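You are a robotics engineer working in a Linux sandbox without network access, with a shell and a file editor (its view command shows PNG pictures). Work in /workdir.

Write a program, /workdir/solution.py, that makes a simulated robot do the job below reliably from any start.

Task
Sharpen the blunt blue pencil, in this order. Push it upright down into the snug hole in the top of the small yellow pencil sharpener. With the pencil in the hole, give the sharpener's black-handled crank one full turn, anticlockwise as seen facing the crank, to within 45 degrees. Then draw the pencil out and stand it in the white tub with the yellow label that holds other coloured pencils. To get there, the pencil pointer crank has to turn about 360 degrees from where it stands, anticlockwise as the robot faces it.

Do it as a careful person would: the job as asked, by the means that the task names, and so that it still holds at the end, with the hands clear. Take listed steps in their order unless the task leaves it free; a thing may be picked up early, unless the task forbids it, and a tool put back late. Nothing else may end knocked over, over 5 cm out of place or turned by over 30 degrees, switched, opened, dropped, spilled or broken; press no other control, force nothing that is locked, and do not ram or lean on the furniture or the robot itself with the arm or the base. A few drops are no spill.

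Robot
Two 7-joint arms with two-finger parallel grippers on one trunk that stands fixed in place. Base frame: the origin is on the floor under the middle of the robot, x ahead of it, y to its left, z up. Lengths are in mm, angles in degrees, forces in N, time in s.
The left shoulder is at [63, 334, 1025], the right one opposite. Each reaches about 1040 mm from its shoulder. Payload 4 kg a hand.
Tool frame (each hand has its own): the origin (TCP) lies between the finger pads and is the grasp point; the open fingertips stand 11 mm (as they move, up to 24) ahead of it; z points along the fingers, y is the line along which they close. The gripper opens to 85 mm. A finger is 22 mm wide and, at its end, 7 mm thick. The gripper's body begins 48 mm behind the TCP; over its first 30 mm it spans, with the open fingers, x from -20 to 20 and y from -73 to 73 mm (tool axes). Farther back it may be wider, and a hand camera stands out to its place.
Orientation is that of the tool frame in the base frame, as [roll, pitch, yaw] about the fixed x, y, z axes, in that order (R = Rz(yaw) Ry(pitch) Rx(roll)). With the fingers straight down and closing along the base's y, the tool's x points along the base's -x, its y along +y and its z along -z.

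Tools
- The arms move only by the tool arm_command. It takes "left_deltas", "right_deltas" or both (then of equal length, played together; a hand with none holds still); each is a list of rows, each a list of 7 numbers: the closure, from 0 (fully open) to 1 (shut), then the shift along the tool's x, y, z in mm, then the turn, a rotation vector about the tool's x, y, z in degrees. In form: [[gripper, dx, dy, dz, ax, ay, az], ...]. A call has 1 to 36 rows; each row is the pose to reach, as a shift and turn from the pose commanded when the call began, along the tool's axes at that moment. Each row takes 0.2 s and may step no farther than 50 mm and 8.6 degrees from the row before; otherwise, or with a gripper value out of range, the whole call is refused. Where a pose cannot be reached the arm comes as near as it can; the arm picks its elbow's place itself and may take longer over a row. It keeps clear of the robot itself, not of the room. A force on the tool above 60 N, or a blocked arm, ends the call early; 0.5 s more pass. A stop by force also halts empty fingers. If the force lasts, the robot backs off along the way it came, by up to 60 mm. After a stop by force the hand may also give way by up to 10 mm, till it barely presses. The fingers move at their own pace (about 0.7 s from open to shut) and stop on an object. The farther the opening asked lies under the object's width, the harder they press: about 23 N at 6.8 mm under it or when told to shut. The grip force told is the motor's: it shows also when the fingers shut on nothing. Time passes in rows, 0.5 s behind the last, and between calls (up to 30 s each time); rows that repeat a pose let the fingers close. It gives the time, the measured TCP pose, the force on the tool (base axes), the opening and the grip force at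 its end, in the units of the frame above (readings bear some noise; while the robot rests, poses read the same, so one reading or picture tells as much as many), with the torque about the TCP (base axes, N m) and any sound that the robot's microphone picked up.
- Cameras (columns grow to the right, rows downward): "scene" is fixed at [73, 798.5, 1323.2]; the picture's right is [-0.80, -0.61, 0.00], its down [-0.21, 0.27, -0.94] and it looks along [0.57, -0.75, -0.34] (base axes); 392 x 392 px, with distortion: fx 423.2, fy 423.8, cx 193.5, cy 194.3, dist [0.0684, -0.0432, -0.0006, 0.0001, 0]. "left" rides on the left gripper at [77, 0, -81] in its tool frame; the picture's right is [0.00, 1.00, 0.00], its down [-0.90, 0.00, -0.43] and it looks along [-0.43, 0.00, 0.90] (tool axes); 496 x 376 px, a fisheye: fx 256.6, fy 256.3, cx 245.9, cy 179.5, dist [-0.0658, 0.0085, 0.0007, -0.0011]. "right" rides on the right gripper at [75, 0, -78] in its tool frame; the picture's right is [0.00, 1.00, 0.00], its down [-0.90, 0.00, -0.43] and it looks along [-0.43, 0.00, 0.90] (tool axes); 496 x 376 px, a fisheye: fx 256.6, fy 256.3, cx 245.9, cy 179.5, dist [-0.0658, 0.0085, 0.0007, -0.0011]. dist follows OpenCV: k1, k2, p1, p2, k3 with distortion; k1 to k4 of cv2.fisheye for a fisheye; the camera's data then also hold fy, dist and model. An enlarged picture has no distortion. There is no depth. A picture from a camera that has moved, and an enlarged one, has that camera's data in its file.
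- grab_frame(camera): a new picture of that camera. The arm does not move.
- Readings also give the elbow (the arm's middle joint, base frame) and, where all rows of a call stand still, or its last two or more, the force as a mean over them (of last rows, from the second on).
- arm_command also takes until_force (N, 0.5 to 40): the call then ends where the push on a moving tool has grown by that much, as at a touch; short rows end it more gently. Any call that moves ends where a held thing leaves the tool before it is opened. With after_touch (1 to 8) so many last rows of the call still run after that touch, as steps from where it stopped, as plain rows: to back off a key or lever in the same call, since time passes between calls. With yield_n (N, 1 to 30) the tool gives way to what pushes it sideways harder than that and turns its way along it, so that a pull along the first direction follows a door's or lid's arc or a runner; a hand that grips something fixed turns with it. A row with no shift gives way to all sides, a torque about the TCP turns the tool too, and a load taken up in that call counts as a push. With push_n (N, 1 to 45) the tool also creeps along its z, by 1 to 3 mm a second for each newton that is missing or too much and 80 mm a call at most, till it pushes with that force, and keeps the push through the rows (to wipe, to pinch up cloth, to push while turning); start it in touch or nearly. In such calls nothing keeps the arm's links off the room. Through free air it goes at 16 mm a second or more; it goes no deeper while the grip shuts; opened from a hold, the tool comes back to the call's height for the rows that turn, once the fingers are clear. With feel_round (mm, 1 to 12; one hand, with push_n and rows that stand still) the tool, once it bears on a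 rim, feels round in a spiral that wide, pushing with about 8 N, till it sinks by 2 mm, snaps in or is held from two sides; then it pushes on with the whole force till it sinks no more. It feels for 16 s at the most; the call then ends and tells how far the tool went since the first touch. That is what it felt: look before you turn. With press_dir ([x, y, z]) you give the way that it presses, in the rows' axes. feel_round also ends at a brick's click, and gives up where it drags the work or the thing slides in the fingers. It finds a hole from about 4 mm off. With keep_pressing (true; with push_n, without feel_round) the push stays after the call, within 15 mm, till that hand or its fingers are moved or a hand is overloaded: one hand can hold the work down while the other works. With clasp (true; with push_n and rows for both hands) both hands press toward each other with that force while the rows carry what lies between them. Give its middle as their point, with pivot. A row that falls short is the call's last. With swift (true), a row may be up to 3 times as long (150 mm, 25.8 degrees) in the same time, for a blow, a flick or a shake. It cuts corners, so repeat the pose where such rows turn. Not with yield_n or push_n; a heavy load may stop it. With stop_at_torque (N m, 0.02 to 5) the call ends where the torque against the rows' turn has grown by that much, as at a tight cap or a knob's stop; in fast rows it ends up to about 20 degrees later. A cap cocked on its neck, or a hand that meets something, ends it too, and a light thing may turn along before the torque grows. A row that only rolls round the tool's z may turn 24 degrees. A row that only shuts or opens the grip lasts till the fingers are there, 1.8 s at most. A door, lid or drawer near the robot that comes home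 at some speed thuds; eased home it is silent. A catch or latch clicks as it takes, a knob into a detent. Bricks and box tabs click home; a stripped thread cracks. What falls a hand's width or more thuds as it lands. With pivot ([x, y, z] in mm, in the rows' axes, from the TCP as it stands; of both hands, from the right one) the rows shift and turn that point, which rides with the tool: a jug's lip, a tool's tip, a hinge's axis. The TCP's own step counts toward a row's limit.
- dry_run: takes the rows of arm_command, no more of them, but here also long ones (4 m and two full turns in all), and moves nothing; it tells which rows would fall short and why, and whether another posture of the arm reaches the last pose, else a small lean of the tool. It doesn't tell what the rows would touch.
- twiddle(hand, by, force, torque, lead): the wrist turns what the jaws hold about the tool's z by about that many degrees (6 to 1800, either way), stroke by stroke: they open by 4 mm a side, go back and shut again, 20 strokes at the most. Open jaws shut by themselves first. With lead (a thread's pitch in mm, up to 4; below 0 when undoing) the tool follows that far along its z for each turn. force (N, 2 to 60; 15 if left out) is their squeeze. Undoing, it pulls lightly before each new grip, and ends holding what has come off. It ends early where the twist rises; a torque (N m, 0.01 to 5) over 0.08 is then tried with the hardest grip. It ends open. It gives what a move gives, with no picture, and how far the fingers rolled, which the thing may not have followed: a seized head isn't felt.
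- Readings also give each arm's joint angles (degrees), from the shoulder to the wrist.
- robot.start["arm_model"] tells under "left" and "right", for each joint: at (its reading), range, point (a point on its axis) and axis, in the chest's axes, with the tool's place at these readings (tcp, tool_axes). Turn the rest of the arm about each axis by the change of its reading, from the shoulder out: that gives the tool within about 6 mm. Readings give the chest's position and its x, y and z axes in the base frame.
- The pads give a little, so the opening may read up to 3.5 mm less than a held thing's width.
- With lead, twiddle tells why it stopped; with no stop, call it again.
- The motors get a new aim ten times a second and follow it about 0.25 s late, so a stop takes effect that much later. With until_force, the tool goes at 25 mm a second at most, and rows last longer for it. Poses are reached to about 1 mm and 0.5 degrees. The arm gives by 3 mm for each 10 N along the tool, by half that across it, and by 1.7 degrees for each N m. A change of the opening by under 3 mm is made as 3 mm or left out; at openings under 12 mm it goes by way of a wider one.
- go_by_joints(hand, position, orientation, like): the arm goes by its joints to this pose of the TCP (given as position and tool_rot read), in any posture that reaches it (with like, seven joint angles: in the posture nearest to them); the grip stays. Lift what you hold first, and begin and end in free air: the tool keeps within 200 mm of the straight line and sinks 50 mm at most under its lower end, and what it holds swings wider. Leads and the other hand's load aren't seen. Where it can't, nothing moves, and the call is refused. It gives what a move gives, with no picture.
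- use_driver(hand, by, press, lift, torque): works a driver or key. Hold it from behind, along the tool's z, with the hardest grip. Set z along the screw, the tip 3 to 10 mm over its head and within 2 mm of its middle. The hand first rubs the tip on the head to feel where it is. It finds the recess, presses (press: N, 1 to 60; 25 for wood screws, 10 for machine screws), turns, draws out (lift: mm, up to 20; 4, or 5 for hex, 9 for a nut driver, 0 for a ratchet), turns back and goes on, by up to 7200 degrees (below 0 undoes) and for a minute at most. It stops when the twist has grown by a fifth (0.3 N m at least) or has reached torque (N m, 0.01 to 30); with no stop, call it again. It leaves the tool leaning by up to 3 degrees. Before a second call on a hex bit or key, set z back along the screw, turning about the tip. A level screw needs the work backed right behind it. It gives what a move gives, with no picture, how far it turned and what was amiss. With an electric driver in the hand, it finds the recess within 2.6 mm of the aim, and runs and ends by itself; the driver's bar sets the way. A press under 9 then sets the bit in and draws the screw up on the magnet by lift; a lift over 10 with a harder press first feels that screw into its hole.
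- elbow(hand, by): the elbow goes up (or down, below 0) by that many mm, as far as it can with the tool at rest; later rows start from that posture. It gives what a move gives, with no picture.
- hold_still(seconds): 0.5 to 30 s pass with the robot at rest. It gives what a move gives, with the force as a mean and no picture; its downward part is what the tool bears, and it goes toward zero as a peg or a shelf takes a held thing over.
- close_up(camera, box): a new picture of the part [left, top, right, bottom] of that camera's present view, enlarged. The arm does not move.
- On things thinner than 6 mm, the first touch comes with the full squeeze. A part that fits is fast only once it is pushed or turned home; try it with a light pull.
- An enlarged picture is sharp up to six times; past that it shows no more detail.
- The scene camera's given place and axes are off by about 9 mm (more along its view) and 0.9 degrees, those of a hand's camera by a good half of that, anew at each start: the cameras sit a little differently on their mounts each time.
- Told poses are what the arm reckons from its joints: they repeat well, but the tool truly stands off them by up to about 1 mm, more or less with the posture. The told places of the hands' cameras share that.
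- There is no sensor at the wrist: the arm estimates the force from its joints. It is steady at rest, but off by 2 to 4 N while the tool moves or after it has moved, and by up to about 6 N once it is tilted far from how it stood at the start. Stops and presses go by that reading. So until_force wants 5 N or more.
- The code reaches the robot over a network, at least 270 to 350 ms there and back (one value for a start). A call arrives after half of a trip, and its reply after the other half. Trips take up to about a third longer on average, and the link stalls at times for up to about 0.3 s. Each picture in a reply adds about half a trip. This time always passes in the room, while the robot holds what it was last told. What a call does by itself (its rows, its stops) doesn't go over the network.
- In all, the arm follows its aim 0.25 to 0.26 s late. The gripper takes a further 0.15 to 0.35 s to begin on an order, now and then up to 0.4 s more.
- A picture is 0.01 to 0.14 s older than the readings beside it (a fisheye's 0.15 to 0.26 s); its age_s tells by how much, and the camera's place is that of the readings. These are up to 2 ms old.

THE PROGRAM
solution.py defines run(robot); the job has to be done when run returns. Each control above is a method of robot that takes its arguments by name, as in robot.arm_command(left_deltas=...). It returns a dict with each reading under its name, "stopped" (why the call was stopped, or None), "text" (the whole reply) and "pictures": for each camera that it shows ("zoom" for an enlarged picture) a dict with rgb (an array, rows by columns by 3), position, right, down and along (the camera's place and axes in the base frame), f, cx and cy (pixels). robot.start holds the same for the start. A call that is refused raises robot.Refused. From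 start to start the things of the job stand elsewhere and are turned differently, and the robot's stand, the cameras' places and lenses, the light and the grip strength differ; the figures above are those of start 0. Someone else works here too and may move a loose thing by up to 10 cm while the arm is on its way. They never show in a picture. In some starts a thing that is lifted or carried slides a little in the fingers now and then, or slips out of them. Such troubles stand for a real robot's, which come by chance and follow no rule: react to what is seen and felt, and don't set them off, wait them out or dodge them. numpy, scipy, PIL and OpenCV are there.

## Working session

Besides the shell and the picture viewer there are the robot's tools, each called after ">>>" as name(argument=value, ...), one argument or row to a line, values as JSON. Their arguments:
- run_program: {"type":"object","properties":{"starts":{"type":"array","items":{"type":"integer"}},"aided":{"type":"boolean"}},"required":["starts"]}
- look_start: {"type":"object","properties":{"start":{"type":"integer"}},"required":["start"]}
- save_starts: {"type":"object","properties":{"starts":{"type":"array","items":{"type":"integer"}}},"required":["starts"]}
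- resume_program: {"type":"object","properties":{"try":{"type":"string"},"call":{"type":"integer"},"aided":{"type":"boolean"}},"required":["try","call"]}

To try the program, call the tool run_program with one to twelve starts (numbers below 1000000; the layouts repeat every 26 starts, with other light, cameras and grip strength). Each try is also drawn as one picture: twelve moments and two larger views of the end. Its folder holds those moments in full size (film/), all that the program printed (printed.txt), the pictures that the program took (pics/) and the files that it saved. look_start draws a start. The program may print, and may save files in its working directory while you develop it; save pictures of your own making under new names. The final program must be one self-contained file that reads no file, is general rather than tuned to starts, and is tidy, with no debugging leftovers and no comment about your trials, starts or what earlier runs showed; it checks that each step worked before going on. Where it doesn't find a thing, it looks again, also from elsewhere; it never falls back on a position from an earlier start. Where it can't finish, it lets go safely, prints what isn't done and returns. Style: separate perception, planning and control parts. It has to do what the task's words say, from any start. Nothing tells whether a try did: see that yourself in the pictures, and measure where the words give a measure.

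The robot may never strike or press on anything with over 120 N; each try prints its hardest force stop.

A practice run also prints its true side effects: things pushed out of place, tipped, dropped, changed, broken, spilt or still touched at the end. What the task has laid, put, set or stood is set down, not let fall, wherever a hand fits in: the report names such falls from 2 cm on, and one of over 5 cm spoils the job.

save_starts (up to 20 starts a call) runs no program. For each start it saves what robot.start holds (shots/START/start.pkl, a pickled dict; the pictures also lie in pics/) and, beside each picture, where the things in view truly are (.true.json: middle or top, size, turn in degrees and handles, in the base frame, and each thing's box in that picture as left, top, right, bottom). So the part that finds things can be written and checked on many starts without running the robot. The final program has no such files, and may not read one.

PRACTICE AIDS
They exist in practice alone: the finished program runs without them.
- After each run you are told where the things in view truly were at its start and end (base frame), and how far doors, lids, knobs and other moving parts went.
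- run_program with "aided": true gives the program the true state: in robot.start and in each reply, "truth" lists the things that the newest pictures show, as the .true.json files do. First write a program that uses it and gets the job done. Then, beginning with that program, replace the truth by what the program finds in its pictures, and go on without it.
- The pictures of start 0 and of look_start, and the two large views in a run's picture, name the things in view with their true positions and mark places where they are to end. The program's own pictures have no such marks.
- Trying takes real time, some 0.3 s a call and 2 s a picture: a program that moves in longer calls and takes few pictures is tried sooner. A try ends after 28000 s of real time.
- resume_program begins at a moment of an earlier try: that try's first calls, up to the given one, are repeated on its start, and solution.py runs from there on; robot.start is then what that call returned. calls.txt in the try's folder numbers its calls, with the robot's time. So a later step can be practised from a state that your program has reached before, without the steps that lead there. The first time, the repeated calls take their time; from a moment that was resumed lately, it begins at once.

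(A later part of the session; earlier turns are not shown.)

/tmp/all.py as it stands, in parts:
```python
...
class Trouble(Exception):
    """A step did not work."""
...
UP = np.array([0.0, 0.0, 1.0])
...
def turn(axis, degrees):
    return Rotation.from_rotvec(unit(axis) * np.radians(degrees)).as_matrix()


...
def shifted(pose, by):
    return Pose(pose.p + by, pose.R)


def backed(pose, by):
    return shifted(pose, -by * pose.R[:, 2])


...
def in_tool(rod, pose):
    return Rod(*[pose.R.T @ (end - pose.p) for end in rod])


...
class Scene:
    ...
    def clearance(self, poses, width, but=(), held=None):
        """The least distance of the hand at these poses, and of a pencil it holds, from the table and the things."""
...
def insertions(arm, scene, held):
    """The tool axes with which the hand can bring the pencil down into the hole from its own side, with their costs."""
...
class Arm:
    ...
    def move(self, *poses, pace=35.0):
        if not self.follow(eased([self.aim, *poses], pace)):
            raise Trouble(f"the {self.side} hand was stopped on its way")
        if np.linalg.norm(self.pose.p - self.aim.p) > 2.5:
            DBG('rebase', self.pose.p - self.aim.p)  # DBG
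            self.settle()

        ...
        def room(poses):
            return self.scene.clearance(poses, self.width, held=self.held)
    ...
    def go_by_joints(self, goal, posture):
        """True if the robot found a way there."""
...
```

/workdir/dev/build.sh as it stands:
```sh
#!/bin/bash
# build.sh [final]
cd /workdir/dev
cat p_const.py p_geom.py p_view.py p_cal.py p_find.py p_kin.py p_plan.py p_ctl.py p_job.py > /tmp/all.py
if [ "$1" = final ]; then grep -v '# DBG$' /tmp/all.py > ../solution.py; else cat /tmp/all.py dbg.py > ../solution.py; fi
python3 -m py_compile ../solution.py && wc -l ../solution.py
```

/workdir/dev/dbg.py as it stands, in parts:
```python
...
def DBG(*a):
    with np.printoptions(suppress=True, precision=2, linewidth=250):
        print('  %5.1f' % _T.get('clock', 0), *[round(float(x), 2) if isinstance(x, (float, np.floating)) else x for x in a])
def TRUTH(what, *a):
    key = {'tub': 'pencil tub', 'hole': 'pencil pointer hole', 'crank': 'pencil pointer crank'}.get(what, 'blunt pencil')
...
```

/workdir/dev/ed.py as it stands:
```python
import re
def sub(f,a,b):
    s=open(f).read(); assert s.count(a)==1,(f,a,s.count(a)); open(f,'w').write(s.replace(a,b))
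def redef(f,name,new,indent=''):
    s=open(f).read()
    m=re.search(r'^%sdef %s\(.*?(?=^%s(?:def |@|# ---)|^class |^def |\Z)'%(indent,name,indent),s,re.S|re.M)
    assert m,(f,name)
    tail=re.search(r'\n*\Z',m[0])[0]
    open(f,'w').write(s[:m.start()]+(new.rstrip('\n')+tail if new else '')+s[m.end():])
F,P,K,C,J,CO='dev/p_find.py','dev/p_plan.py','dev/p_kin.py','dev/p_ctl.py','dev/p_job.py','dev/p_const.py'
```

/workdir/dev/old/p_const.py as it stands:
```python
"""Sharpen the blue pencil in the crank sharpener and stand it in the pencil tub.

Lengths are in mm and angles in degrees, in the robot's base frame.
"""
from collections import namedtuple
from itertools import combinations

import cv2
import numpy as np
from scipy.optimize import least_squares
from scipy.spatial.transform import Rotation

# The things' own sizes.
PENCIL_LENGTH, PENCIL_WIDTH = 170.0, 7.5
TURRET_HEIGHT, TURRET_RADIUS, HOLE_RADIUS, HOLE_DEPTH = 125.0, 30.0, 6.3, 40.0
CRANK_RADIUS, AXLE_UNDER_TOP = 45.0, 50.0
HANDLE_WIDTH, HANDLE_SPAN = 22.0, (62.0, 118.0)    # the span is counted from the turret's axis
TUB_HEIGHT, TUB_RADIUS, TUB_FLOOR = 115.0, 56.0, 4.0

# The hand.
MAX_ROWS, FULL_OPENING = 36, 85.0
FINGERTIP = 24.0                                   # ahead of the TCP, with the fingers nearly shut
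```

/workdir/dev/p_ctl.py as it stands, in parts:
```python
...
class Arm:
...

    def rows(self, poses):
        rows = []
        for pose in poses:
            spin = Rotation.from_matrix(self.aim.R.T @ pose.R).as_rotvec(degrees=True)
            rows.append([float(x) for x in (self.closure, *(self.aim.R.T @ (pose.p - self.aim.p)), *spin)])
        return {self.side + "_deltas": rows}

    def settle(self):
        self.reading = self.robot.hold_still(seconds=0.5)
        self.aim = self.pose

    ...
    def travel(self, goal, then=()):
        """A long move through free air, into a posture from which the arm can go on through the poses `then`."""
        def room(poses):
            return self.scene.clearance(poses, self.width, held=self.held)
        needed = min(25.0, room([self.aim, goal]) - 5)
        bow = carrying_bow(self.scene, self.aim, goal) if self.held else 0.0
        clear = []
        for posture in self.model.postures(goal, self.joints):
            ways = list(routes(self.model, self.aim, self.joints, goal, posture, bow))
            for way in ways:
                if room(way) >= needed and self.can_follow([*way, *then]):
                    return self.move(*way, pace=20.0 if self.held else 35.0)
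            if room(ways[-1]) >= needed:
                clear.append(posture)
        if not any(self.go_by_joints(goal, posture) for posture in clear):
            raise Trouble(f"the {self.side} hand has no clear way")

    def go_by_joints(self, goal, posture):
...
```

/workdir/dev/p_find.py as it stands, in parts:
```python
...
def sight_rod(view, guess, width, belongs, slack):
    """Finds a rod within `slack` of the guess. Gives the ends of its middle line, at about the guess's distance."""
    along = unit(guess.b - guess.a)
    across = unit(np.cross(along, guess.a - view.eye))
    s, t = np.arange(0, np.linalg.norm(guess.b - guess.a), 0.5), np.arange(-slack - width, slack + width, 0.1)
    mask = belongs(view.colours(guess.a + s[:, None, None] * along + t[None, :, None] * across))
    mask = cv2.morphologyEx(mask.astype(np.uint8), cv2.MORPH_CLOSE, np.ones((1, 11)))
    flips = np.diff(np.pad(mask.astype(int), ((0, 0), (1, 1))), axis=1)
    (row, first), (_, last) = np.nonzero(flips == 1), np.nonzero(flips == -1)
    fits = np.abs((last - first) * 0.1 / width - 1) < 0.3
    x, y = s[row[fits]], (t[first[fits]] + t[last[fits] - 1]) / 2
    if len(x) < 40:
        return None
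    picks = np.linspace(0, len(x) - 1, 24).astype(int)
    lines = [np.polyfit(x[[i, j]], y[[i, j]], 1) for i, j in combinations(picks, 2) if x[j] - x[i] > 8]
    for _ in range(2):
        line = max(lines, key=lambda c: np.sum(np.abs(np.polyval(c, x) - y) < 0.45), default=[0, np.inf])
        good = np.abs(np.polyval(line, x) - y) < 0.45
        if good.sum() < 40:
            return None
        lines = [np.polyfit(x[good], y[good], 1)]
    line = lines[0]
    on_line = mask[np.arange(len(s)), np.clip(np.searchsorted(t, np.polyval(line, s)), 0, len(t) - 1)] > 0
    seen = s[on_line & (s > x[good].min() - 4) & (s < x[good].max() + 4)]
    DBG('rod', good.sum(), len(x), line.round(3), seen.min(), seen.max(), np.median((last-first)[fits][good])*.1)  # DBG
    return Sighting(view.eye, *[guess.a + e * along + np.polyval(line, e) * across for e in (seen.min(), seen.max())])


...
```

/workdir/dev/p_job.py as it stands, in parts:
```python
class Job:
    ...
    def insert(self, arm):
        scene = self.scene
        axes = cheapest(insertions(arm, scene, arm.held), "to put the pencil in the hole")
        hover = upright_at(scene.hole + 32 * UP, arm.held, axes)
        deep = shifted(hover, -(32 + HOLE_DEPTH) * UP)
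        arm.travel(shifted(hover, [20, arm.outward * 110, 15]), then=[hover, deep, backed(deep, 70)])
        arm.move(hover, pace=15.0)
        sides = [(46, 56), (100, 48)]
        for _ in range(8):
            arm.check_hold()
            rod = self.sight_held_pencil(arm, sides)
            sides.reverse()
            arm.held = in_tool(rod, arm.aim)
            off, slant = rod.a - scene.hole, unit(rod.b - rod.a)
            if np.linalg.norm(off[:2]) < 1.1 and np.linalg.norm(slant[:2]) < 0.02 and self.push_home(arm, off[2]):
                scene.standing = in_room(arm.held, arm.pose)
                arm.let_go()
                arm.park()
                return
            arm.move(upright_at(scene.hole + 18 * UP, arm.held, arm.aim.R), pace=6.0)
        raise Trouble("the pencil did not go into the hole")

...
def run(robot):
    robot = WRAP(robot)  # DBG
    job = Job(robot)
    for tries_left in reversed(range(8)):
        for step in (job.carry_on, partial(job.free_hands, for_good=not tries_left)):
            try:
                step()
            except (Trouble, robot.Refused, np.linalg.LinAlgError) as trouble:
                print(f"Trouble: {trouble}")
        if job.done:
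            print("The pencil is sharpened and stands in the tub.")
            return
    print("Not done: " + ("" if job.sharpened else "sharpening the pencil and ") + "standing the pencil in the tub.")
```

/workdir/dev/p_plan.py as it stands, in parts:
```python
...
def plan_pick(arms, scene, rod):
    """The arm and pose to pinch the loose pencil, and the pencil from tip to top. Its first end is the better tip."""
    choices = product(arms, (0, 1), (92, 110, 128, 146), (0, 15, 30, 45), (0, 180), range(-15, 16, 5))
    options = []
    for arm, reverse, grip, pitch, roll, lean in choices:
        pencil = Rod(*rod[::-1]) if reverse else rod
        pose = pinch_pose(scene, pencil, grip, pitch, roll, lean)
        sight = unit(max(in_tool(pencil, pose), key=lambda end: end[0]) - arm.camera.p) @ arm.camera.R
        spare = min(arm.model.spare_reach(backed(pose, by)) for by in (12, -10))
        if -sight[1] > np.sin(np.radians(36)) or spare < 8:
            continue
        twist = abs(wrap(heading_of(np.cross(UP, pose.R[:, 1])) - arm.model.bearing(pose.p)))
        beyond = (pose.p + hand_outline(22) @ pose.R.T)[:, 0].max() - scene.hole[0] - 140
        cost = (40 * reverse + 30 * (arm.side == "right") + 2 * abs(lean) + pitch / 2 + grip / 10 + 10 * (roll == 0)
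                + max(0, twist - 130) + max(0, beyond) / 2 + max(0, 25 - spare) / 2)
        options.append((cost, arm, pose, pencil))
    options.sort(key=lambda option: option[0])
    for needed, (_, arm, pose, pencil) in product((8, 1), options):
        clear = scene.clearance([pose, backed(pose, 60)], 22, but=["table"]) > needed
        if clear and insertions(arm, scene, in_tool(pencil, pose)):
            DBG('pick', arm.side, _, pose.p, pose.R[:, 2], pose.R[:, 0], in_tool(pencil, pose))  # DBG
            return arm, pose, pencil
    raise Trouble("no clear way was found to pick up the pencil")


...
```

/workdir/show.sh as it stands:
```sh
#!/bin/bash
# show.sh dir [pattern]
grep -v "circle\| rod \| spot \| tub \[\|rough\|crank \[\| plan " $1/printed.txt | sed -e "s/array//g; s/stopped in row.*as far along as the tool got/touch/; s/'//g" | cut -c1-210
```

```bash
cd /workdir && cat > /tmp/e.py <<'E'
exec(open('dev/ed.py').read())
redef(C,'rows','''    def rows(self, poses):
        """The poses as rows from the present aim, with turns that run on smoothly past half a turn."""
        rows, spin = [], np.zeros(3)
        for pose in poses:
            short = Rotation.from_matrix(self.aim.R.T @ pose.R).as_rotvec(degrees=True)
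            long = short * (1 - 360 / max(np.linalg.norm(short), 1e-9))
            spin = long if np.linalg.norm(long - spin) < np.linalg.norm(short - spin) else short
            rows.append([float(x) for x in (self.closure, *(self.aim.R.T @ (pose.p - self.aim.p)), *spin)])
        return {self.side + "_deltas": rows}
''','    ')
sub(C,'''        clear = []
''','')
sub(C,'''            if room(ways[-1]) >= needed:
                clear.append(posture)
        if not any(self.go_by_joints(goal, posture) for posture in clear):
            raise Trouble(f"the {self.side} hand has no clear way")
''','''            if room(ways[-1]) >= needed and self.go_by_joints(goal, posture):
                return None
        raise Trouble(f"the {self.side} hand has no clear way")
''')
sub(C,'''                    return self.move(*way, pace=20.0 if self.held else 35.0)
''','''                    self.move(*way, pace=20.0 if self.held else 35.0)
                    return
''')
sub(C,"return None\n        raise Trouble(f\"the {self.side} hand has no","return\n        raise Trouble(f\"the {self.side} hand has no")
sub(J,'''        arm.move(hover, pace=15.0)
''','''        arm.move(hover, pace=15.0)
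        DBG('JOINTS at hover', arm.joints)  # DBG
''')
E
python3 /tmp/e.py; dev/build.sh
```

```text
1358 ../solution.py
```

>>> run_program(
  starts=[13,16,19,20],
  aided=true,
)

```text
start 13: the program ran to its end; ended at 379 s after 194 calls; force stops 0; side effects: none; picture: runs/017_start13/film.png
truly, at the start (base frame, mm): blunt pencil middle [750.0, 335.0, 783.0], turned 180.0 degrees; pencil pointer hole top [670.0, 0.0, 865.0], turned 180.0 degrees; pencil pointer crank middle [598.0, 0.0, 887.0], turned to 0.0 degrees (shut 0.0, open 360.0); table pencils top [661.0, -408.0, 784.0], turned -61.0 degrees
truly, at the end (base frame, mm): blunt pencil middle [646.0, -381.0, 862.0], turned -79.0 degrees; pencil pointer hole top [670.0, 0.0, 865.0], turned 180.0 degrees; pencil pointer crank middle [598.0, 0.0, 887.0], turned to 360.5 degrees (shut 0.0, open 360.0); table pencils top [660.0, -409.0, 784.0], turned -61.0 degrees; colored pencil middle [618.0, -409.0, 863.0], turned -90.0 degrees; colored pencil middle [639.0, -445.0, 861.0], turned -31.0 degrees; colored pencil middle [660.0, -451.0, 863.0], turned -1.0 degrees; colored pencil middle [698.0, -388.0, 868.0], turned 119.0 degrees; pencil tub middle [660.0, -409.0, 838.0], turned -61.0 degrees
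truly, parts that move: pencil pointer crank turns from 0 (shut) to 360 (open) degrees: 0 at the start, 0 to 360.5 on the way, 360.5 at the end; eyelet press lever turns from 0 (shut) to 65 (open) degrees: -0 at the start, -0 to -0 on the way, -0 at the end; eyelet press ram slides from 0 (shut) to 20 (open) mm: -0 at the start, -0 to -0 on the way, -0 at the end; seal embosser lever turns from 0 (shut) to 65 (open) degrees: -0 at the start, -0 to -0 on the way, -0 at the end
09.7   894.78]
  254.9 circle [ 658.27 -408.57  894.78] 58.36 0.94
  254.9 tub [ 658.27 -408.57  894.78] [ 27.  30.  33.  36. 174. 177. 180. 183. 231. 234. 237. 240. 261. 264. 267. 270.] []
  254.9 TUB [ 658.27 -408.57  894.78] | true {'centre': [661.0, -408.0, 838.0], 'tilt': 0, 'foot_top_z': [780.0, 895.0]}
  254.9 plan to turn the crank 12 -7.17
  254.9 cranking right [575.07  -0.6  903.92] [ 0.77  0.   -0.64]
  274.7 crank 44.56 25.6 [-0.8, -2.0, 0.4] [1.03 1.17 1.83]
  280.8 crank 138.8 21.2 [-5.6, -4.6, 9.9] [ 1.23 -0.97  7.23]
  286.9 crank 223.12 26.9 [-1.1, 1.0, 0.6] [1.52 1.63 1.87]
  293.0 crank 317.36 21.6 [-2.5, -1.4, -4.1] [1.02 0.53 0.57]
  298.4 crank 362.0 26.5 [-0.4, -2.5, 1.1] [1.13 1.07 1.38]
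  317.7 HOLE [668.9   -0.55 905.2 ] | true {'top': [670.0, 0.0, 865.0]}
  317.7 rod 255 255 [ 0.   -0.47] 0.0 127.5 7.0
  317.7 rod 257 257 [0.  0.2] 0.0 129.0 6.7
  317.7 STANDING Rod(a=array([669.28,   0.11, 912.65]), b=array([ 669.04,    0.11, 1034.75])) | true {'centre': [670.0, 0.0, 950.0], 'tilt': 0, 'foot_top_z': [865.0, 1035.0]}
  317.7 crank rough 0 7.83
  317.7 rod 106 106 [-0.   -0.23] 0.0 55.5 19.7
  317.7 rod 110 110 [ 0.   -0.37] 0.0 54.5 19.4
  317.7 crank [-0.05  0.32] [ 0.08  0.03 -0.09 -0.04]
  317.7 CRANK 0.32 360.3 | true {'centre': [598.0, 0.0, 887.0], 'now': 360.5}
  328.6 width 6.7
  335.0 plan to stand the pencil in the tub 80 -46.83
  335.0 standing [ 661.52 -415.88  783.78] [-0.15  0.34  0.93] [ 0.11 -0.49 -0.87]
  341.7 stayed Spot(score=np.float32(1.4506828), at=array([ 659.88, -407.67,  894.78]))
  347.5 stayed Spot(score=np.float32(1.5515802), at=array([ 659.7 , -408.96,  894.78]))
  355.3 stop right stopped in row 13 (right hand): the force on the tool changed by as much as was asked; the commanded pose now lies on the row's line, as far along as the tool got [ 660.7 -411.8  948.9] [1.3, -0.6, -0.3]
  356.7 FLOOR True 2.33 | true {'centre': [662.0, -415.0, 869.0], 'tilt': 1, 'foot_top_z': [784.0, 954.0]}
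  356.7 stayed Spot(score=np.float32(1.2216755), at=array([ 659.34, -408.31,  894.78]))
  372.0 spot spot_tub 2.41 [ 659.07 -409.72  894.78]
  372.0 circle [ 657.74 -409.2   894.78] 58.38 0.92
  372.0 tub [ 657.74 -409.2   894.78] [ 27.  30.  33.  36. 114. 117. 120. 123. 174. 177. 180. 183. 231. 234. 237. 240. 261. 264. 267. 270.] [114. 117. 120. 123.]
  372.0 TUB [ 657.74 -409.2   894.78] | true {'centre': [660.0, -409.0, 838.0], 'tilt': 0, 'foot_top_z': [780.0, 895.0]}
The pencil is sharpened and stands in the tub.

start 16: the program ran to its end; ended at 471 s after 264 calls; force stops 0; side effects: none; picture: runs/017_start16/film.png
truly, at the start (base frame, mm): blunt pencil middle [700.0, 335.0, 783.0], turned 180.0 degrees; pencil pointer hole top [620.0, 0.0, 865.0], turned 180.0 degrees; pencil pointer crank middle [548.0, 0.0, 887.0], turned to 0.0 degrees (shut 0.0, open 360.0)
truly, at the end (base frame, mm): blunt pencil middle [675.0, -181.0, 862.0], turned 47.0 degrees; pencil pointer hole top [620.0, 0.0, 865.0], turned 180.0 degrees; pencil pointer crank middle [548.0, -2.0, 887.0], turned to 357.5 degrees (shut 0.0, open 360.0); table pencils top [672.0, -148.0, 784.0], turned -115.0 degrees; colored pencil middle [638.0, -172.0, 863.0], turned -55.0 degrees; colored pencil middle [631.0, -152.0, 861.0], turned -85.0 degrees; colored pencil middle [712.0, -166.0, 868.0], turned 65.0 degrees; colored pencil middle [648.0, -114.0, 863.0], turned -145.0 degrees; pencil tub middle [672.0, -148.0, 838.0], turned -115.0 degrees
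truly, parts that move: pencil pointer crank turns from 0 (shut) to 360 (open) degrees: 0 at the start, -12.7 to 357.5 on the way, 357.5 at the end; eyelet press lever turns from 0 (shut) to 65 (open) degrees: -0 at the start, -0 to -0 on the way, -0 at the end; eyelet press ram slides from 0 (shut) to 20 (open) mm: -0 at the start, -0 to -0 on the way, -0 at the end; seal embosser lever turns from 0 (shut) to 65 (open) degrees: -0 at the start, -0 to -0 on the way, -0 at the end; seal embosser ram slides from 0 (shut) to 12 (open) mm: -0 at the start, -0 to -0 on the way, -0 at the end
2.52 [ 674.84 -151.2   895.2 ]
  351.0 circle [ 674.38 -151.02  895.2 ] 57.9 0.94
  351.0 tub [ 674.38 -151.02  895.2 ] [123. 126. 129. 132. 183. 186. 189. 210. 213. 216. 219. 330. 333. 336.] []
  351.0 TUB [ 674.38 -151.02  895.2 ] | true {'centre': [673.0, -148.0, 838.0], 'tilt': 0, 'foot_top_z': [780.0, 895.0]}
  351.0 plan to turn the crank 8 -5.46
  351.0 cranking right [528.32  -9.57 903.88] [ 0.77  0.   -0.64]
  369.9 crank 40.06 26.0 [-1.5, -1.3, -1.3] [-0.51 -0.08  1.15]
  376.4 crank 139.12 21.6 [-1.1, 8.1, 4.5] [-0.81  7.37  3.55]
  382.4 crank 223.32 26.4 [-0.6, 4.8, 0.4] [-0.33  1.59  1.18]
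  388.5 crank 317.42 21.6 [-0.3, 1.6, -15.3] [-0.63  0.33 -5.71]
  393.6 crank 362.0 26.4 [-0.5, -0.9, 0.3] [-0.22  0.49  0.32]
  411.4 HOLE [622.15  -2.21 904.27] | true {'top': [620.0, 0.0, 865.0]}
  411.4 rod 255 255 [-0.    0.12] 0.0 127.5 6.9
  411.4 rod 251 256 [0.   0.82] 0.0 128.5 7.1
  411.4 STANDING Rod(a=array([621.87,  -1.31, 911.41]), b=array([ 621.86,   -1.17, 1033.43])) | true {'centre': [620.0, 1.0, 950.0], 'tilt': 0, 'foot_top_z': [865.0, 1035.0]}
  411.4 crank rough -12 6.67
  411.4 rod 96 96 [ 0.1  -0.75] 0.0 51.0 20.1
  411.4 rod 106 108 [ 0.1  -1.38] 0.0 54.0 20.0
  411.4 crank [ 0.02 -2.43] [ 0.18  0.12 -0.18 -0.14]
  411.4 CRANK -2.43 357.46 | true {'centre': [548.0, -2.0, 887.0], 'now': 357.5}
  423.1 width 8.0
  429.1 plan to stand the pencil in the tub 75 -41.51
  429.1 standing [ 673.54 -143.06  784.2 ] [ 0.04 -0.37  0.93] [ 0.03  0.5  -0.87]
  433.7 stayed Spot(score=np.float32(1.4084615), at=array([ 674.58, -149.55,  895.2 ]))
  439.4 stayed Spot(score=np.float32(1.559862), at=array([ 676.3 , -150.97,  895.2 ]))
  447.7 stop right stopped in row 15 (right hand): the force on the tool changed by as much as was asked; the commanded pose now lies on the row's line, as far along as the tool got [ 673.8 -147.2  945.7] [0.2, 1.4, 2.7]
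  449.0 FLOOR True -1.29 | true {'centre': [674.0, -142.0, 869.0], 'tilt': 0, 'foot_top_z': [784.0, 954.0]}
  449.0 stayed Spot(score=np.float32(1.3950675), at=array([ 674.9 , -151.97,  895.2 ]))
  463.6 spot spot_tub 2.48 [ 674.69 -152.45  895.2 ]
  463.6 circle [ 673.75 -150.77  895.2 ] 57.92 0.92
  463.6 tub [ 673.75 -150.77  895.2 ] [123. 126. 129. 132. 183. 186. 189. 210. 213. 216. 219. 270. 273. 276. 330. 333. 336.] [270. 273. 276.]
  463.6 TUB [ 673.75 -150.77  895.2 ] | true {'centre': [672.0, -148.0, 838.0], 'tilt': 0, 'foot_top_z': [780.0, 895.0]}
The pencil is sharpened and stands in the tub.

start 19: the program ran to its end; ended at 321 s after 166 calls; force stops 0; side effects: none; picture: runs/017_start19/film.png
truly, at the start (base frame, mm): blunt pencil middle [750.0, 335.0, 783.0], turned 180.0 degrees; pencil pointer hole top [670.0, 0.0, 865.0], turned 180.0 degrees; pencil pointer crank middle [598.0, 0.0, 887.0], turned to 0.0 degrees (shut 0.0, open 360.0); table pencils top [584.0, -434.0, 784.0], turned 167.0 degrees; colored pencil middle [553.0, -406.0, 863.0], turned -133.0 degrees
truly, at the end (base frame, mm): blunt pencil middle [551.0, -436.0, 863.0], turned -25.0 degrees; pencil pointer hole top [670.0, 0.0, 865.0], turned 180.0 degrees; pencil pointer crank middle [598.0, 0.0, 887.0], turned to 360.7 degrees (shut 0.0, open 360.0); table pencils top [584.0, -433.0, 784.0], turned 168.0 degrees; colored pencil middle [553.0, -405.0, 863.0], turned -133.0 degrees; colored pencil middle [571.0, -394.0, 861.0], turned -163.0 degrees; colored pencil middle [612.0, -402.0, 863.0], turned 138.0 degrees; colored pencil middle [575.0, -475.0, 868.0], turned -12.0 degrees; pencil tub middle [584.0, -433.0, 838.0], turned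 168.0 degrees
truly, parts that move: pencil pointer crank turns from 0 (shut) to 360 (open) degrees: 0 at the start, -0.2 to 360.7 on the way, 360.7 at the end; eyelet press lever turns from 0 (shut) to 65 (open) degrees: -0 at the start, -0 to -0 on the way, -0 at the end; eyelet press ram slides from 0 (shut) to 20 (open) mm: -0 at the start, -0 to -0 on the way, -0 at the end; seal embosser lever turns from 0 (shut) to 65 (open) degrees: -0 at the start, -0 to -0 on the way, -0 at the end
7 circle [ 580.19 -434.94  896.2 ] 58.09 0.92
  194.7 tub [ 580.19 -434.94  896.2 ] [ 45.  48.  51.  54. 105. 108. 111. 114. 117. 135. 138. 141. 144. 249. 252. 255. 258.] []
  194.7 TUB [ 580.19 -434.94  896.2 ] | true {'centre': [584.0, -434.0, 838.0], 'tilt': 0, 'foot_top_z': [780.0, 895.0]}
  194.7 plan to turn the crank 8 -5.87
  194.7 cranking right [574.4   -1.17 904.19] [ 0.77 -0.   -0.64]
  214.5 crank 44.49 25.9 [-3.6, -0.4, 1.2] [ 1.78  0.19 -0.83]
  220.7 crank 138.75 21.6 [-9.1, 0.5, 9.9] [0.69 0.28 5.54]
  226.9 crank 223.09 25.9 [-3.7, 3.3, 0.0] [ 2.42  0.39 -0.25]
  233.0 crank 317.35 21.6 [-5.2, -0.2, -8.5] [ 1.21  0.21 -3.17]
  239.3 crank 362.0 25.9 [-4.5, -0.1, 1.7] [ 1.29 -0.13 -0.79]
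  259.1 HOLE [668.23  -1.69 905.5 ] | true {'top': [670.0, 0.0, 865.0]}
  259.1 rod 255 255 [-0.   -0.82] 0.0 127.5 6.7
  259.1 rod 256 256 [-0.   -0.63] 0.0 128.5 6.8
  259.1 STANDING Rod(a=array([669.08,  -1.72, 913.51]), b=array([ 669.36,   -1.87, 1035.53])) | true {'centre': [670.0, 0.0, 950.0], 'tilt': 0, 'foot_top_z': [865.0, 1035.0]}
  259.1 crank rough 0 7.5
  259.1 rod 110 110 [-0.01 -0.01] 0.0 55.5 19.7
  259.1 rod 110 110 [-0.   -0.67] 0.0 54.5 19.4
  259.1 crank [-0.31 -0.  ] [ 0.32  0.27 -0.36 -0.31]
  259.1 CRANK -0.0 359.63 | true {'centre': [598.0, 0.0, 887.0], 'now': 360.7}
  270.1 width 7.9
  276.2 plan to stand the pencil in the tub 74 -39.58
  276.2 standing [ 587.8  -432.47  785.2 ] [-0.36 -0.12  0.93] [ 0.08 -0.49 -0.87]
  283.5 stayed Spot(score=np.float32(1.4469904), at=array([ 583.48, -433.21,  896.2 ]))
  289.2 stayed Spot(score=np.float32(1.6629139), at=array([ 582.63, -434.46,  896.2 ]))
  297.5 stop right stopped in row 14 (right hand): the force on the tool changed by as much as was asked; the commanded pose now lies on the row's line, as far along as the tool got [ 587.7 -428.5  947.4] [0.9, 0.3, 2.9]
  298.9 FLOOR True -0.59 | true {'centre': [590.0, -434.0, 869.0], 'tilt': 1, 'foot_top_z': [784.0, 954.0]}
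  298.9 stayed Spot(score=np.float32(1.4343542), at=array([ 582.05, -435.24,  896.2 ]))
  314.1 spot spot_tub 2.42 [ 578.84 -432.71  896.2 ]
  314.1 circle [ 580.21 -433.68  896.2 ] 58.07 0.91
  314.1 tub [ 580.21 -433.68  896.2 ] [ 45.  48.  51.  54. 105. 108. 111. 114. 117. 135. 138. 141. 144. 180. 183. 186. 189. 249. 252. 255. 258.] [180. 183. 186. 189.]
  314.1 TUB [ 580.21 -433.68  896.2 ] | true {'centre': [584.0, -433.0, 838.0], 'tilt': 0, 'foot_top_z': [780.0, 895.0]}
The pencil is sharpened and stands in the tub.

start 20: the program ran to its end; ended at 316 s after 166 calls; force stops 0; side effects: none; picture: runs/017_start20/film.png
truly, at the start (base frame, mm): blunt pencil middle [750.0, 385.0, 783.0], turned 180.0 degrees; pencil pointer hole top [670.0, 50.0, 865.0], turned 180.0 degrees; pencil pointer crank middle [598.0, 50.0, 887.0], turned to 0.0 degrees (shut 0.0, open 360.0); colored pencil middle [648.0, -206.0, 868.0], turned -57.0 degrees
truly, at the end (base frame, mm): blunt pencil middle [656.0, -169.0, 862.0], turned -21.0 degrees; pencil pointer hole top [670.0, 50.0, 865.0], turned 180.0 degrees; pencil pointer crank middle [598.0, 50.0, 887.0], turned to 360.2 degrees (shut 0.0, open 360.0); table pencils top [684.0, -183.0, 784.0], turned 123.0 degrees; colored pencil middle [648.0, -206.0, 868.0], turned -57.0 degrees; colored pencil middle [726.0, -181.0, 863.0], turned 93.0 degrees; colored pencil middle [683.0, -141.0, 863.0], turned -177.0 degrees; pencil tub middle [684.0, -183.0, 838.0], turned 123.0 degrees; colored pencil middle [703.0, -146.0, 861.0], turned 153.0 degrees
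truly, parts that move: pencil pointer crank turns from 0 (shut) to 360 (open) degrees: 0 at the start, -0.9 to 360.2 on the way, 360.2 at the end; eyelet press lever turns from 0 (shut) to 65 (open) degrees: -0 at the start, -0 to -0 on the way, -0 at the end; eyelet press ram slides from 0 (shut) to 20 (open) mm: -0 at the start, -0 to -0 on the way, -0 at the end; seal embosser lever turns from 0 (shut) to 65 (open) degrees: -0 at the start, -0 to -0 on the way, -0 at the end
.84  894.56] [  0.   3.   6.  60.  63.  66.  69.  90.  93.  96.  99. 210. 213. 216.] []
  191.5 TUB [ 684.7  -181.84  894.56] | true {'centre': [684.0, -182.0, 838.0], 'tilt': 0, 'foot_top_z': [780.0, 895.0]}
  191.5 plan to turn the crank 16 -8.15
  191.5 cranking right [577.8   49.82 904.61] [ 0.77 -0.   -0.64]
  211.0 crank 44.56 26.4 [0.1, -1.5, 2.2] [-0.83 -0.08  0.24]
  217.1 crank 138.8 21.1 [-5.0, -1.9, 9.8] [-1.03 -1.48  4.65]
  223.2 crank 223.12 26.4 [0.7, 0.8, 1.2] [0.02 0.62 0.51]
  229.0 crank 317.36 21.6 [-3.1, 0.7, -8.0] [-0.38  1.18 -1.01]
  234.2 crank 362.0 26.4 [-0.4, -1.5, 0.9] [-0.31  0.45 -0.41]
  252.1 HOLE [671.64  49.91 905.88] | true {'top': [670.0, 50.0, 865.0]}
  252.1 rod 255 255 [ 0.   -1.03] 0.0 128.0 7.1
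  252.1 rod 257 257 [-0.    0.33] 0.0 129.0 6.8
  252.1 STANDING Rod(a=array([672.45,  51.21, 912.83]), b=array([ 672.27,   50.9 , 1035.66])) | true {'centre': [670.0, 51.0, 950.0], 'tilt': 0, 'foot_top_z': [865.0, 1035.0]}
  252.1 crank rough 6 7.5
  252.1 rod 98 98 [-0.06  1.22] 0.0 52.0 20.1
  252.1 rod 109 109 [-0.05  1.17] 0.0 55.0 19.9
  252.1 crank [-0.05  0.14] [-0.07 -0.15  0.07  0.17]
  252.1 CRANK 0.14 360.25 | true {'centre': [598.0, 50.0, 887.0], 'now': 360.2}
  263.6 width 7.2
  269.7 plan to stand the pencil in the tub 87 -48.67
  269.7 standing [ 692.01 -185.09  783.56] [-0.34  0.15  0.93] [ 0.47 -0.18 -0.87]
  274.9 stayed Spot(score=np.float32(1.4368341), at=array([ 685.23, -181.14,  894.56]))
  280.6 stayed Spot(score=np.float32(1.5930741), at=array([ 687.27, -180.61,  894.56]))
  288.6 stop right stopped in row 13 (right hand): the force on the tool changed by as much as was asked; the commanded pose now lies on the row's line, as far along as the tool got [ 688.6 -183.9  947.6] [-0.4, -1.4, 1.6]
  289.9 FLOOR True 1.14 | true {'centre': [689.0, -184.0, 869.0], 'tilt': 1, 'foot_top_z': [784.0, 954.0]}
  289.9 stayed Spot(score=np.float32(1.3060853), at=array([ 684.47, -182.91,  894.56]))
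  304.1 spot spot_tub 2.4 [ 687.08 -181.7   894.56]
  304.1 circle [ 685.23 -182.34  894.56] 58.37 0.96
  304.1 tub [ 685.23 -182.34  894.56] [  0.   3.   6.  60.  63.  66.  69.  90.  93.  96.  99. 150. 153. 156. 159. 210. 213. 216.] [150. 153. 156. 159.]
  304.1 TUB [ 685.23 -182.34  894.56] | true {'centre': [684.0, -183.0, 838.0], 'tilt': 0, 'foot_top_z': [780.0, 895.0]}
  311.5 JOINTS right [25.7  1.9 36.4 95.1 -6.5 58.7 12.1] [-9.46  2.87 -0.64 93.46 -4.32 59.01 10.26]
The pencil is sharpened and stands in the tub.
```

```bash
cd /workdir; for s in 13 16 19 20; do echo == $s; ./show.sh runs/017_start$s | grep "Trouble\|HELD\|DEPTH\|pinched\|LYING\|AGAIN\|JOINTS\|dry\|left the\|pick\|rebase\|CRANK" | cut -c1-190 | awk '!(/dry/ && c++>3)'; done
```

```text
== 13
   30.0 JOINTS left [19.4  2.2 29.9 94.5 -6.3 59.  12.3] [-7.83  2.73  1.14 93.58 -4.45 59.03 10.39]
   55.7 JOINTS right [53.7  2.8 66.9 95.2 -9.4 59.4 15.8] [-9.64  2.82 -0.83 93.51 -4.3  59.01 10.26]
   86.1 CRANK 0.02 0.0 | true {centre: [598.0, 0.0, 887.0], now: 0.0}
  109.3 LYING Rod(a=([751.42, 249.76, 783.53]), b=([751.5 , 419.76, 783.53])) | true {centre: [750.0, 335.0, 783.0], tilt: 90, foot_top_z: [780.0, 787.0]}
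  109.3 pick left 9.48 [751.46 341.76 804.83] [ 0.  0. -1.] [-0. -1.  0.] Rod(a=([92. ,  0. , 21.3]), b=([-78. ,   0. ,  21.3]))
  115.2 AGAIN Rod(a=([750.33, 249.76, 783.47]), b=([750.76, 419.76, 783.49])) | true {centre: [750.0, 335.0, 783.0], tilt: 90, foot_top_z: [780.0, 787.0]}
  129.1 pinched None
  157.2 LYING Rod(a=([724.04, 163.95, 783.53]), b=([729.72, 333.86, 783.53])) | true {centre: [726.0, 249.0, 783.0], tilt: 90, foot_top_z: [780.0, 787.0]}
  157.2 pick left 9.2 [727.11 255.9  804.83] [ 0.  0. -1.] [-0.03 -1.    0.  ] Rod(a=([92. , -0. , 21.3]), b=([-78. ,  -0. ,  21.3]))
  163.2 AGAIN Rod(a=([722.89, 163.99, 783.5 ]), b=([728.84, 333.89, 783.51])) | true {centre: [726.0, 249.0, 783.0], tilt: 90, foot_top_z: [780.0, 787.0]}
  177.4 pinched Rod(a=([91.5 ,  0.  , 22.06]), b=([-78.5 ,  -0.  ,  21.75]))
  194.5 JOINTS at hover [ -15.7   53.   -31.7  104.3 -112.3   55.7  -13.1]
  203.6 HELD [-2.4   0.19 31.31] [ 0. -0.  1.] [-1.48  0.32 -0.85] | true {centre: [668.0, 0.0, 1021.0], tilt: 0, foot_top_z: [936.0, 1106.0]}
  213.1 HELD [ 0.05  0.3  17.56] [ 0. -0.  1.] [1.15 0.04 0.09] | true {centre: [670.0, 0.0, 1008.0], tilt: 0, foot_top_z: [923.0, 1093.0]}
  222.5 DEPTH 40.24 | true {centre: [670.0, 0.0, 950.0], tilt: 0, foot_top_z: [865.0, 1035.0]}
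  249.4 CRANK -0.06 -0.08 | true {centre: [598.0, 0.0, 887.0], now: 0.0}
  317.7 CRANK 0.32 360.3 | true {centre: [598.0, 0.0, 887.0], now: 360.5}
== 16
   20.4 JOINTS left [25.4  2.2 36.4 94.6 -7.  59.2 12.9] [-8.3   2.76  0.62 93.58 -4.4  59.01 10.32]
   45.6 JOINTS right [49.6  2.6 62.2 95.1 -8.8 59.3 15.1] [-9.47  2.83 -0.67 93.51 -4.3  58.99 10.25]
   75.7 CRANK 0.12 0.0 | true {centre: [548.0, 0.0, 887.0], now: 0.0}
   80.9 JOINTS right [-47.6   5.2 -42.6  92.3   1.3  59.    5.3] [-9.47  2.83 -0.67 93.51 -4.3  58.99 10.25]
  102.3 LYING Rod(a=([700.25, 250.22, 783.95]), b=([700.28, 420.22, 783.95])) | true {centre: [700.0, 335.0, 783.0], tilt: 90, foot_top_z: [780.0, 787.0]}
  102.3 pick left 9.2 [700.27 342.22 805.25] [ 0.  0. -1.] [-0. -1.  0.] Rod(a=([92. ,  0. , 21.3]), b=([-78. ,   0. ,  21.3]))
  108.0 AGAIN Rod(a=([699.88, 250.22, 783.95]), b=([699.64, 420.22, 783.95])) | true {centre: [700.0, 335.0, 783.0], tilt: 90, foot_top_z: [780.0, 787.0]}
  121.3 pinched Rod(a=([92.5 , -0.  , 21.49]), b=([-77.5 ,  -0.  ,  21.79]))
  132.7 stop left stopped in row 25 (left hand): the held thing left the tool; the commanded pose is now the measured one [ 649.1  180.2 1016.3] [-0.6, 0.4, 2.1]
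Trouble: the left hand was stopped on its way
  165.3 CRANK 0.04 -0.07 | true {centre: [548.0, 0.0, 887.0], now: 0.0}
  170.3 JOINTS right [-48.    5.1 -42.8  92.4   1.   58.9   5.5] [-9.47  2.83 -0.67 93.51 -4.3  58.99 10.25]
  182.1 LYING Rod(a=([781.66, 153.8 , 783.95]), b=([611.77, 160.01, 783.95])) | true {centre: [697.0, 156.0, 783.0], tilt: 90, foot_top_z: [778.0, 789.0]}
  182.1 pick left 18.43 [684.21 157.36 807.23] [ 0.26 -0.01 -0.97] [ 0.97 -0.04  0.26] Rod(a=([88.17,  0.  , 47.72]), b=([-76.04,  -0.  ,   3.72]))
  186.5 AGAIN Rod(a=([781.66, 153.8 , 783.95]), b=([611.78, 160.22, 783.94])) | true {centre: [697.0, 156.0, 783.0], tilt: 90, foot_top_z: [778.0, 789.0]}
  200.2 pinched Rod(a=([87.96,  0.  , 46.71]), b=([-76.24,   0.  ,   2.71]))
  210.7 stop left stopped in row 21 (left hand): the held thing left the tool; the commanded pose is now the measured one [ 637.9  131.  1034.9] [-1.3, -0.4, 3.7]
Trouble: the left hand was stopped on its way
  243.8 CRANK -0.12 -0.24 | true {centre: [548.0, 0.0, 887.0], now: 0.0}
  248.8 JOINTS right [-48.2   5.3 -42.9  92.4   0.9  58.9   6.2] [-9.47  2.83 -0.67 93.51 -4.3  58.99 10.25]
  261.4 LYING Rod(a=([693.24, 123.9 , 783.95]), b=([531.43,  71.76, 783.95])) | true {centre: [612.0, 97.0, 783.0], tilt: 90, foot_top_z: [780.0, 787.0]}
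  261.4 pick left 47.1 [539.54  75.75 806.81] [ 0.69  0.16 -0.7 ] [0.65 0.28 0.7 ] Rod(a=([ 97.7 ,  -0.68, 130.07]), b=([-22.51,  -0.68,   9.87]))
  266.4 AGAIN Rod(a=([693.29, 123.75, 783.96]), b=([531.4 ,  71.86, 783.94])) | true {centre: [612.0, 97.0, 783.0], tilt: 90, foot_top_z: [780.0, 787.0]}
  279.7 pinched Rod(a=([ 97.34,   0.  , 128.31]), b=([-22.89,   0.  ,   8.13]))
  294.2 JOINTS at hover [  19.8   22.8    7.2   85.7  -48.4   48.5 -106.4]
  302.3 HELD [ 2.11 -2.78 30.77] [-0.   -0.01  1.  ] [ 1.93 -3.57 -0.7 ] | true {centre: [622.0, -4.0, 1021.0], tilt: 0, foot_top_z: [936.0, 1106.0]}
  311.2 HELD [ 0.3   0.06 18.3 ] [-0. -0.  1.] [0.84 0.15 1.53] | true {centre: [620.0, 0.0, 1008.0], tilt: 0, foot_top_z: [923.0, 1093.0]}
  320.7 DEPTH 40.41 | true {centre: [620.0, 0.0, 950.0], tilt: 0, foot_top_z: [865.0, 1035.0]}
  345.9 CRANK -9.36 -9.47 | true {centre: [548.0, -5.0, 887.0], now: -9.0}
  411.4 CRANK -2.43 357.46 | true {centre: [548.0, -2.0, 887.0], now: 357.5}
== 19
   42.7 JOINTS right [34.8  2.4 46.5 94.5 -7.6 59.5 13.7] [-7.83  2.78  1.05 93.52 -4.43 59.04 10.33]
   73.4 CRANK 0.37 0.0 | true {centre: [598.0, 0.0, 887.0], now: 0.0}
   96.5 LYING Rod(a=([751.16, 249.68, 784.95]), b=([751.03, 419.68, 784.95])) | true {centre: [750.0, 335.0, 783.0], tilt: 90, foot_top_z: [780.0, 787.0]}
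   96.5 pick left 9.64 [751.09 341.68 806.25] [ 0.  0. -1.] [ 0. -1.  0.] Rod(a=([92. , -0. , 21.3]), b=([-78. ,  -0. ,  21.3]))
  102.6 AGAIN Rod(a=([750.45, 249.68, 784.93]), b=([750.38, 419.68, 784.93])) | true {centre: [750.0, 335.0, 783.0], tilt: 90, foot_top_z: [780.0, 787.0]}
  116.6 pinched Rod(a=([91.  ,  0.  , 20.02]), b=([-79.  ,   0.  ,  19.73]))
  134.1 JOINTS at hover [ -15.5   53.2  -32.2  104.2 -113.2   55.1  -12.4]
  143.2 HELD [ 1.19 -4.9  31.67] [ 0. -0.  1.] [ 0.63 -4.34 -0.07] | true {centre: [671.0, -6.0, 1022.0], tilt: 0, foot_top_z: [937.0, 1107.0]}
  152.6 HELD [-0.07  0.43 18.01] [ 0. -0.  1.] [-0.95  0.29  0.2 ] | true {centre: [670.0, 0.0, 1008.0], tilt: 0, foot_top_z: [923.0, 1093.0]}
  162.1 DEPTH 40.12 | true {centre: [670.0, 0.0, 950.0], tilt: 0, foot_top_z: [865.0, 1035.0]}
  189.1 CRANK 0.21 -0.16 | true {centre: [598.0, 0.0, 887.0], now: 0.0}
  259.1 CRANK -0.0 359.63 | true {centre: [598.0, 0.0, 887.0], now: 360.7}
== 20
   21.1 JOINTS left [48.2  2.7 60.8 94.8 -8.3 59.6 14.7] [-6.26  2.74  2.77 93.59 -4.57 59.04 10.48]
   47.0 JOINTS right [51.2  2.9 64.1 94.9 -8.9 59.5 15.3] [-9.46  2.87 -0.64 93.46 -4.32 59.01 10.26]
   76.5 CRANK -0.11 0.0 | true {centre: [598.0, 50.0, 887.0], now: 0.0}
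   81.8 JOINTS right [-36.1   3.9 -29.   93.   -1.8  58.5   8. ] [-9.46  2.87 -0.64 93.46 -4.32 59.01 10.26]
  102.8 LYING Rod(a=([749.83, 298.1 , 783.31]), b=([750.28, 468.1 , 783.31])) | true {centre: [750.0, 385.0, 783.0], tilt: 90, foot_top_z: [780.0, 787.0]}
  102.8 pick left 9.2 [750.07 390.1  804.61] [ 0.  0. -1.] [-0. -1.  0.] Rod(a=([92. , -0. , 21.3]), b=([-78. ,  -0. ,  21.3]))
  108.7 AGAIN Rod(a=([749.08, 298.1 , 783.31]), b=([749.43, 468.1 , 783.31])) | true {centre: [750.0, 385.0, 783.0], tilt: 90, foot_top_z: [780.0, 787.0]}
  122.2 pinched Rod(a=([89.01,  0.  , 22.36]), b=([-80.98,   0.  ,  21.47]))
  139.4 JOINTS at hover [ -25.1   55.3  -37.   104.  -103.5   53.2  -15.3]
  148.2 HELD [ 0.37  0.89 31.08] [-0.01 -0.01  1.  ] [ 0.99  1.01 -0.25] | true {centre: [670.0, 50.0, 1021.0], tilt: 0, foot_top_z: [936.0, 1106.0]}
  159.7 DEPTH 41.03 | true {centre: [670.0, 50.0, 950.0], tilt: 1, foot_top_z: [865.0, 1035.0]}
  186.4 CRANK -0.19 -0.08 | true {centre: [598.0, 50.0, 887.0], now: 0.0}
  252.1 CRANK 0.14 360.25 | true {centre: [598.0, 50.0, 887.0], now: 360.2}
  311.5 JOINTS right [25.7  1.9 36.4 95.1 -6.5 58.7 12.1] [-9.46  2.87 -0.64 93.46 -4.32 59.01 10.26]
```

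```bash
cd /workdir && cat > /tmp/e.py <<'E'
exec(open('dev/ed.py').read())
sub(P,'''        clear = scene.clearance([pose, backed(pose, 60)], 22, but=["table"]) > needed
        if clear and insertions(arm, scene, in_tool(pencil, pose)):
''','''        swept = [shifted(backed(pose, back), rise * UP) for back in (0, 50) for rise in (0, 35, 70, 105)]
        if scene.clearance(swept, 22, but=["table"]) > needed and insertions(arm, scene, in_tool(pencil, pose)):
''')
sub('dev/dbg.py',"""else x for x in a])
def TRUTH""","""else x for x in a], file=_LOG, flush=True)
def TRUTH""")
sub('dev/dbg.py',"_T = {}\n","_T = {}\n_LOG = open('dbg.txt', 'w')\n")
sub(J,'''                print(f"Trouble: {trouble}")
''','''                print(f"Trouble: {trouble}")
                DBG(f"Trouble: {trouble}")  # DBG
''')
E
python3 /tmp/e.py; dev/build.sh; sed -i 's#\$1/printed.txt#$(find $1 -name dbg.txt)#' show.sh; cat dev/mc.py | head -40
```

```text
1360 ../solution.py
import pickle,sys,time,collections
exec(open('solution.py').read())
exec(open('dev/off.py').read())
DBG=lambda *a:None
np.set_printoptions(suppress=True,precision=1,linewidth=200)
class Rb: start=pickle.load(open('shots/0/start.pkl','rb'))
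job=Job(Rb()); sc=job.scene; sc.table=780.
rng=np.random.default_rng(int(sys.argv[1]))
tubs=[(553,-364),(733,-500),(672,-112),(535,-297),(609,-124),(661,-415),(687,-289),(554,-193),(726,-140)]
cnt=collections.Counter(); t0=time.time()
for k in range(int(sys.argv[2])):
    h=np.array([rng.choice([620,670]),rng.choice([-50,0,50]),905.])
    tb=np.array([*tubs[rng.integers(len(tubs))],895.])
    if np.linalg.norm(tb-h)<110 or tb[0]<h[0]-90: continue
    sc.hole=h; sc.crank=Crank(h-50*UP,np.array([-1.,0,0]),0); sc.tub=Tub(tb,np.array([20.,140,290,350])+rng.uniform(0,360),0)
    phase=rng.integers(2)
    f=h+[rng.uniform(0,40),rng.uniform(0,200),0] if phase==0 else h+(tb-h)*rng.uniform()+[30,0,0]
    f[2]=783.75; hd=rng.uniform(0,360); c=f+rng.uniform(70,140)*level(hd); d=level(hd+rng.normal(0,25))
    rod=Rod(c-85*d,c+85*d); pts=np.linspace(*rod,20)
    if np.linalg.norm((pts-h)[:,:2],axis=1).min()<50 or np.linalg.norm((pts-tb)[:,:2],axis=1).min()<55 or c[0]<h[0]-130: continue
    if ((pts[:,0]>h[0]+160)&(pts[:,1]<h[1]-55)).any(): continue
    try:
        arm,pose,p=plan_pick(job.arms,sc,rod); held=in_tool(p,pose)
        rev=p.a is not rod.a
        cnt[phase,arm.side,'rev' if rev else 'same']+=1
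        print(phase,(c-h)[:2],round(heading_of(d)),arm.side,rev,pose.R[:,2].round(2),held.a,'post',[q.round() for q in arm.model.postures(pose,np.array([-8,3,0,93,-4,59,10.]))[:1]]) if k<40 else 0
    except Trouble as e:
        cnt[phase,'fail']+=1; print('FAIL',phase,h[:2],tb[:2],rod.a[:2],rod.b[:2])
print(cnt,time.time()-t0)
```

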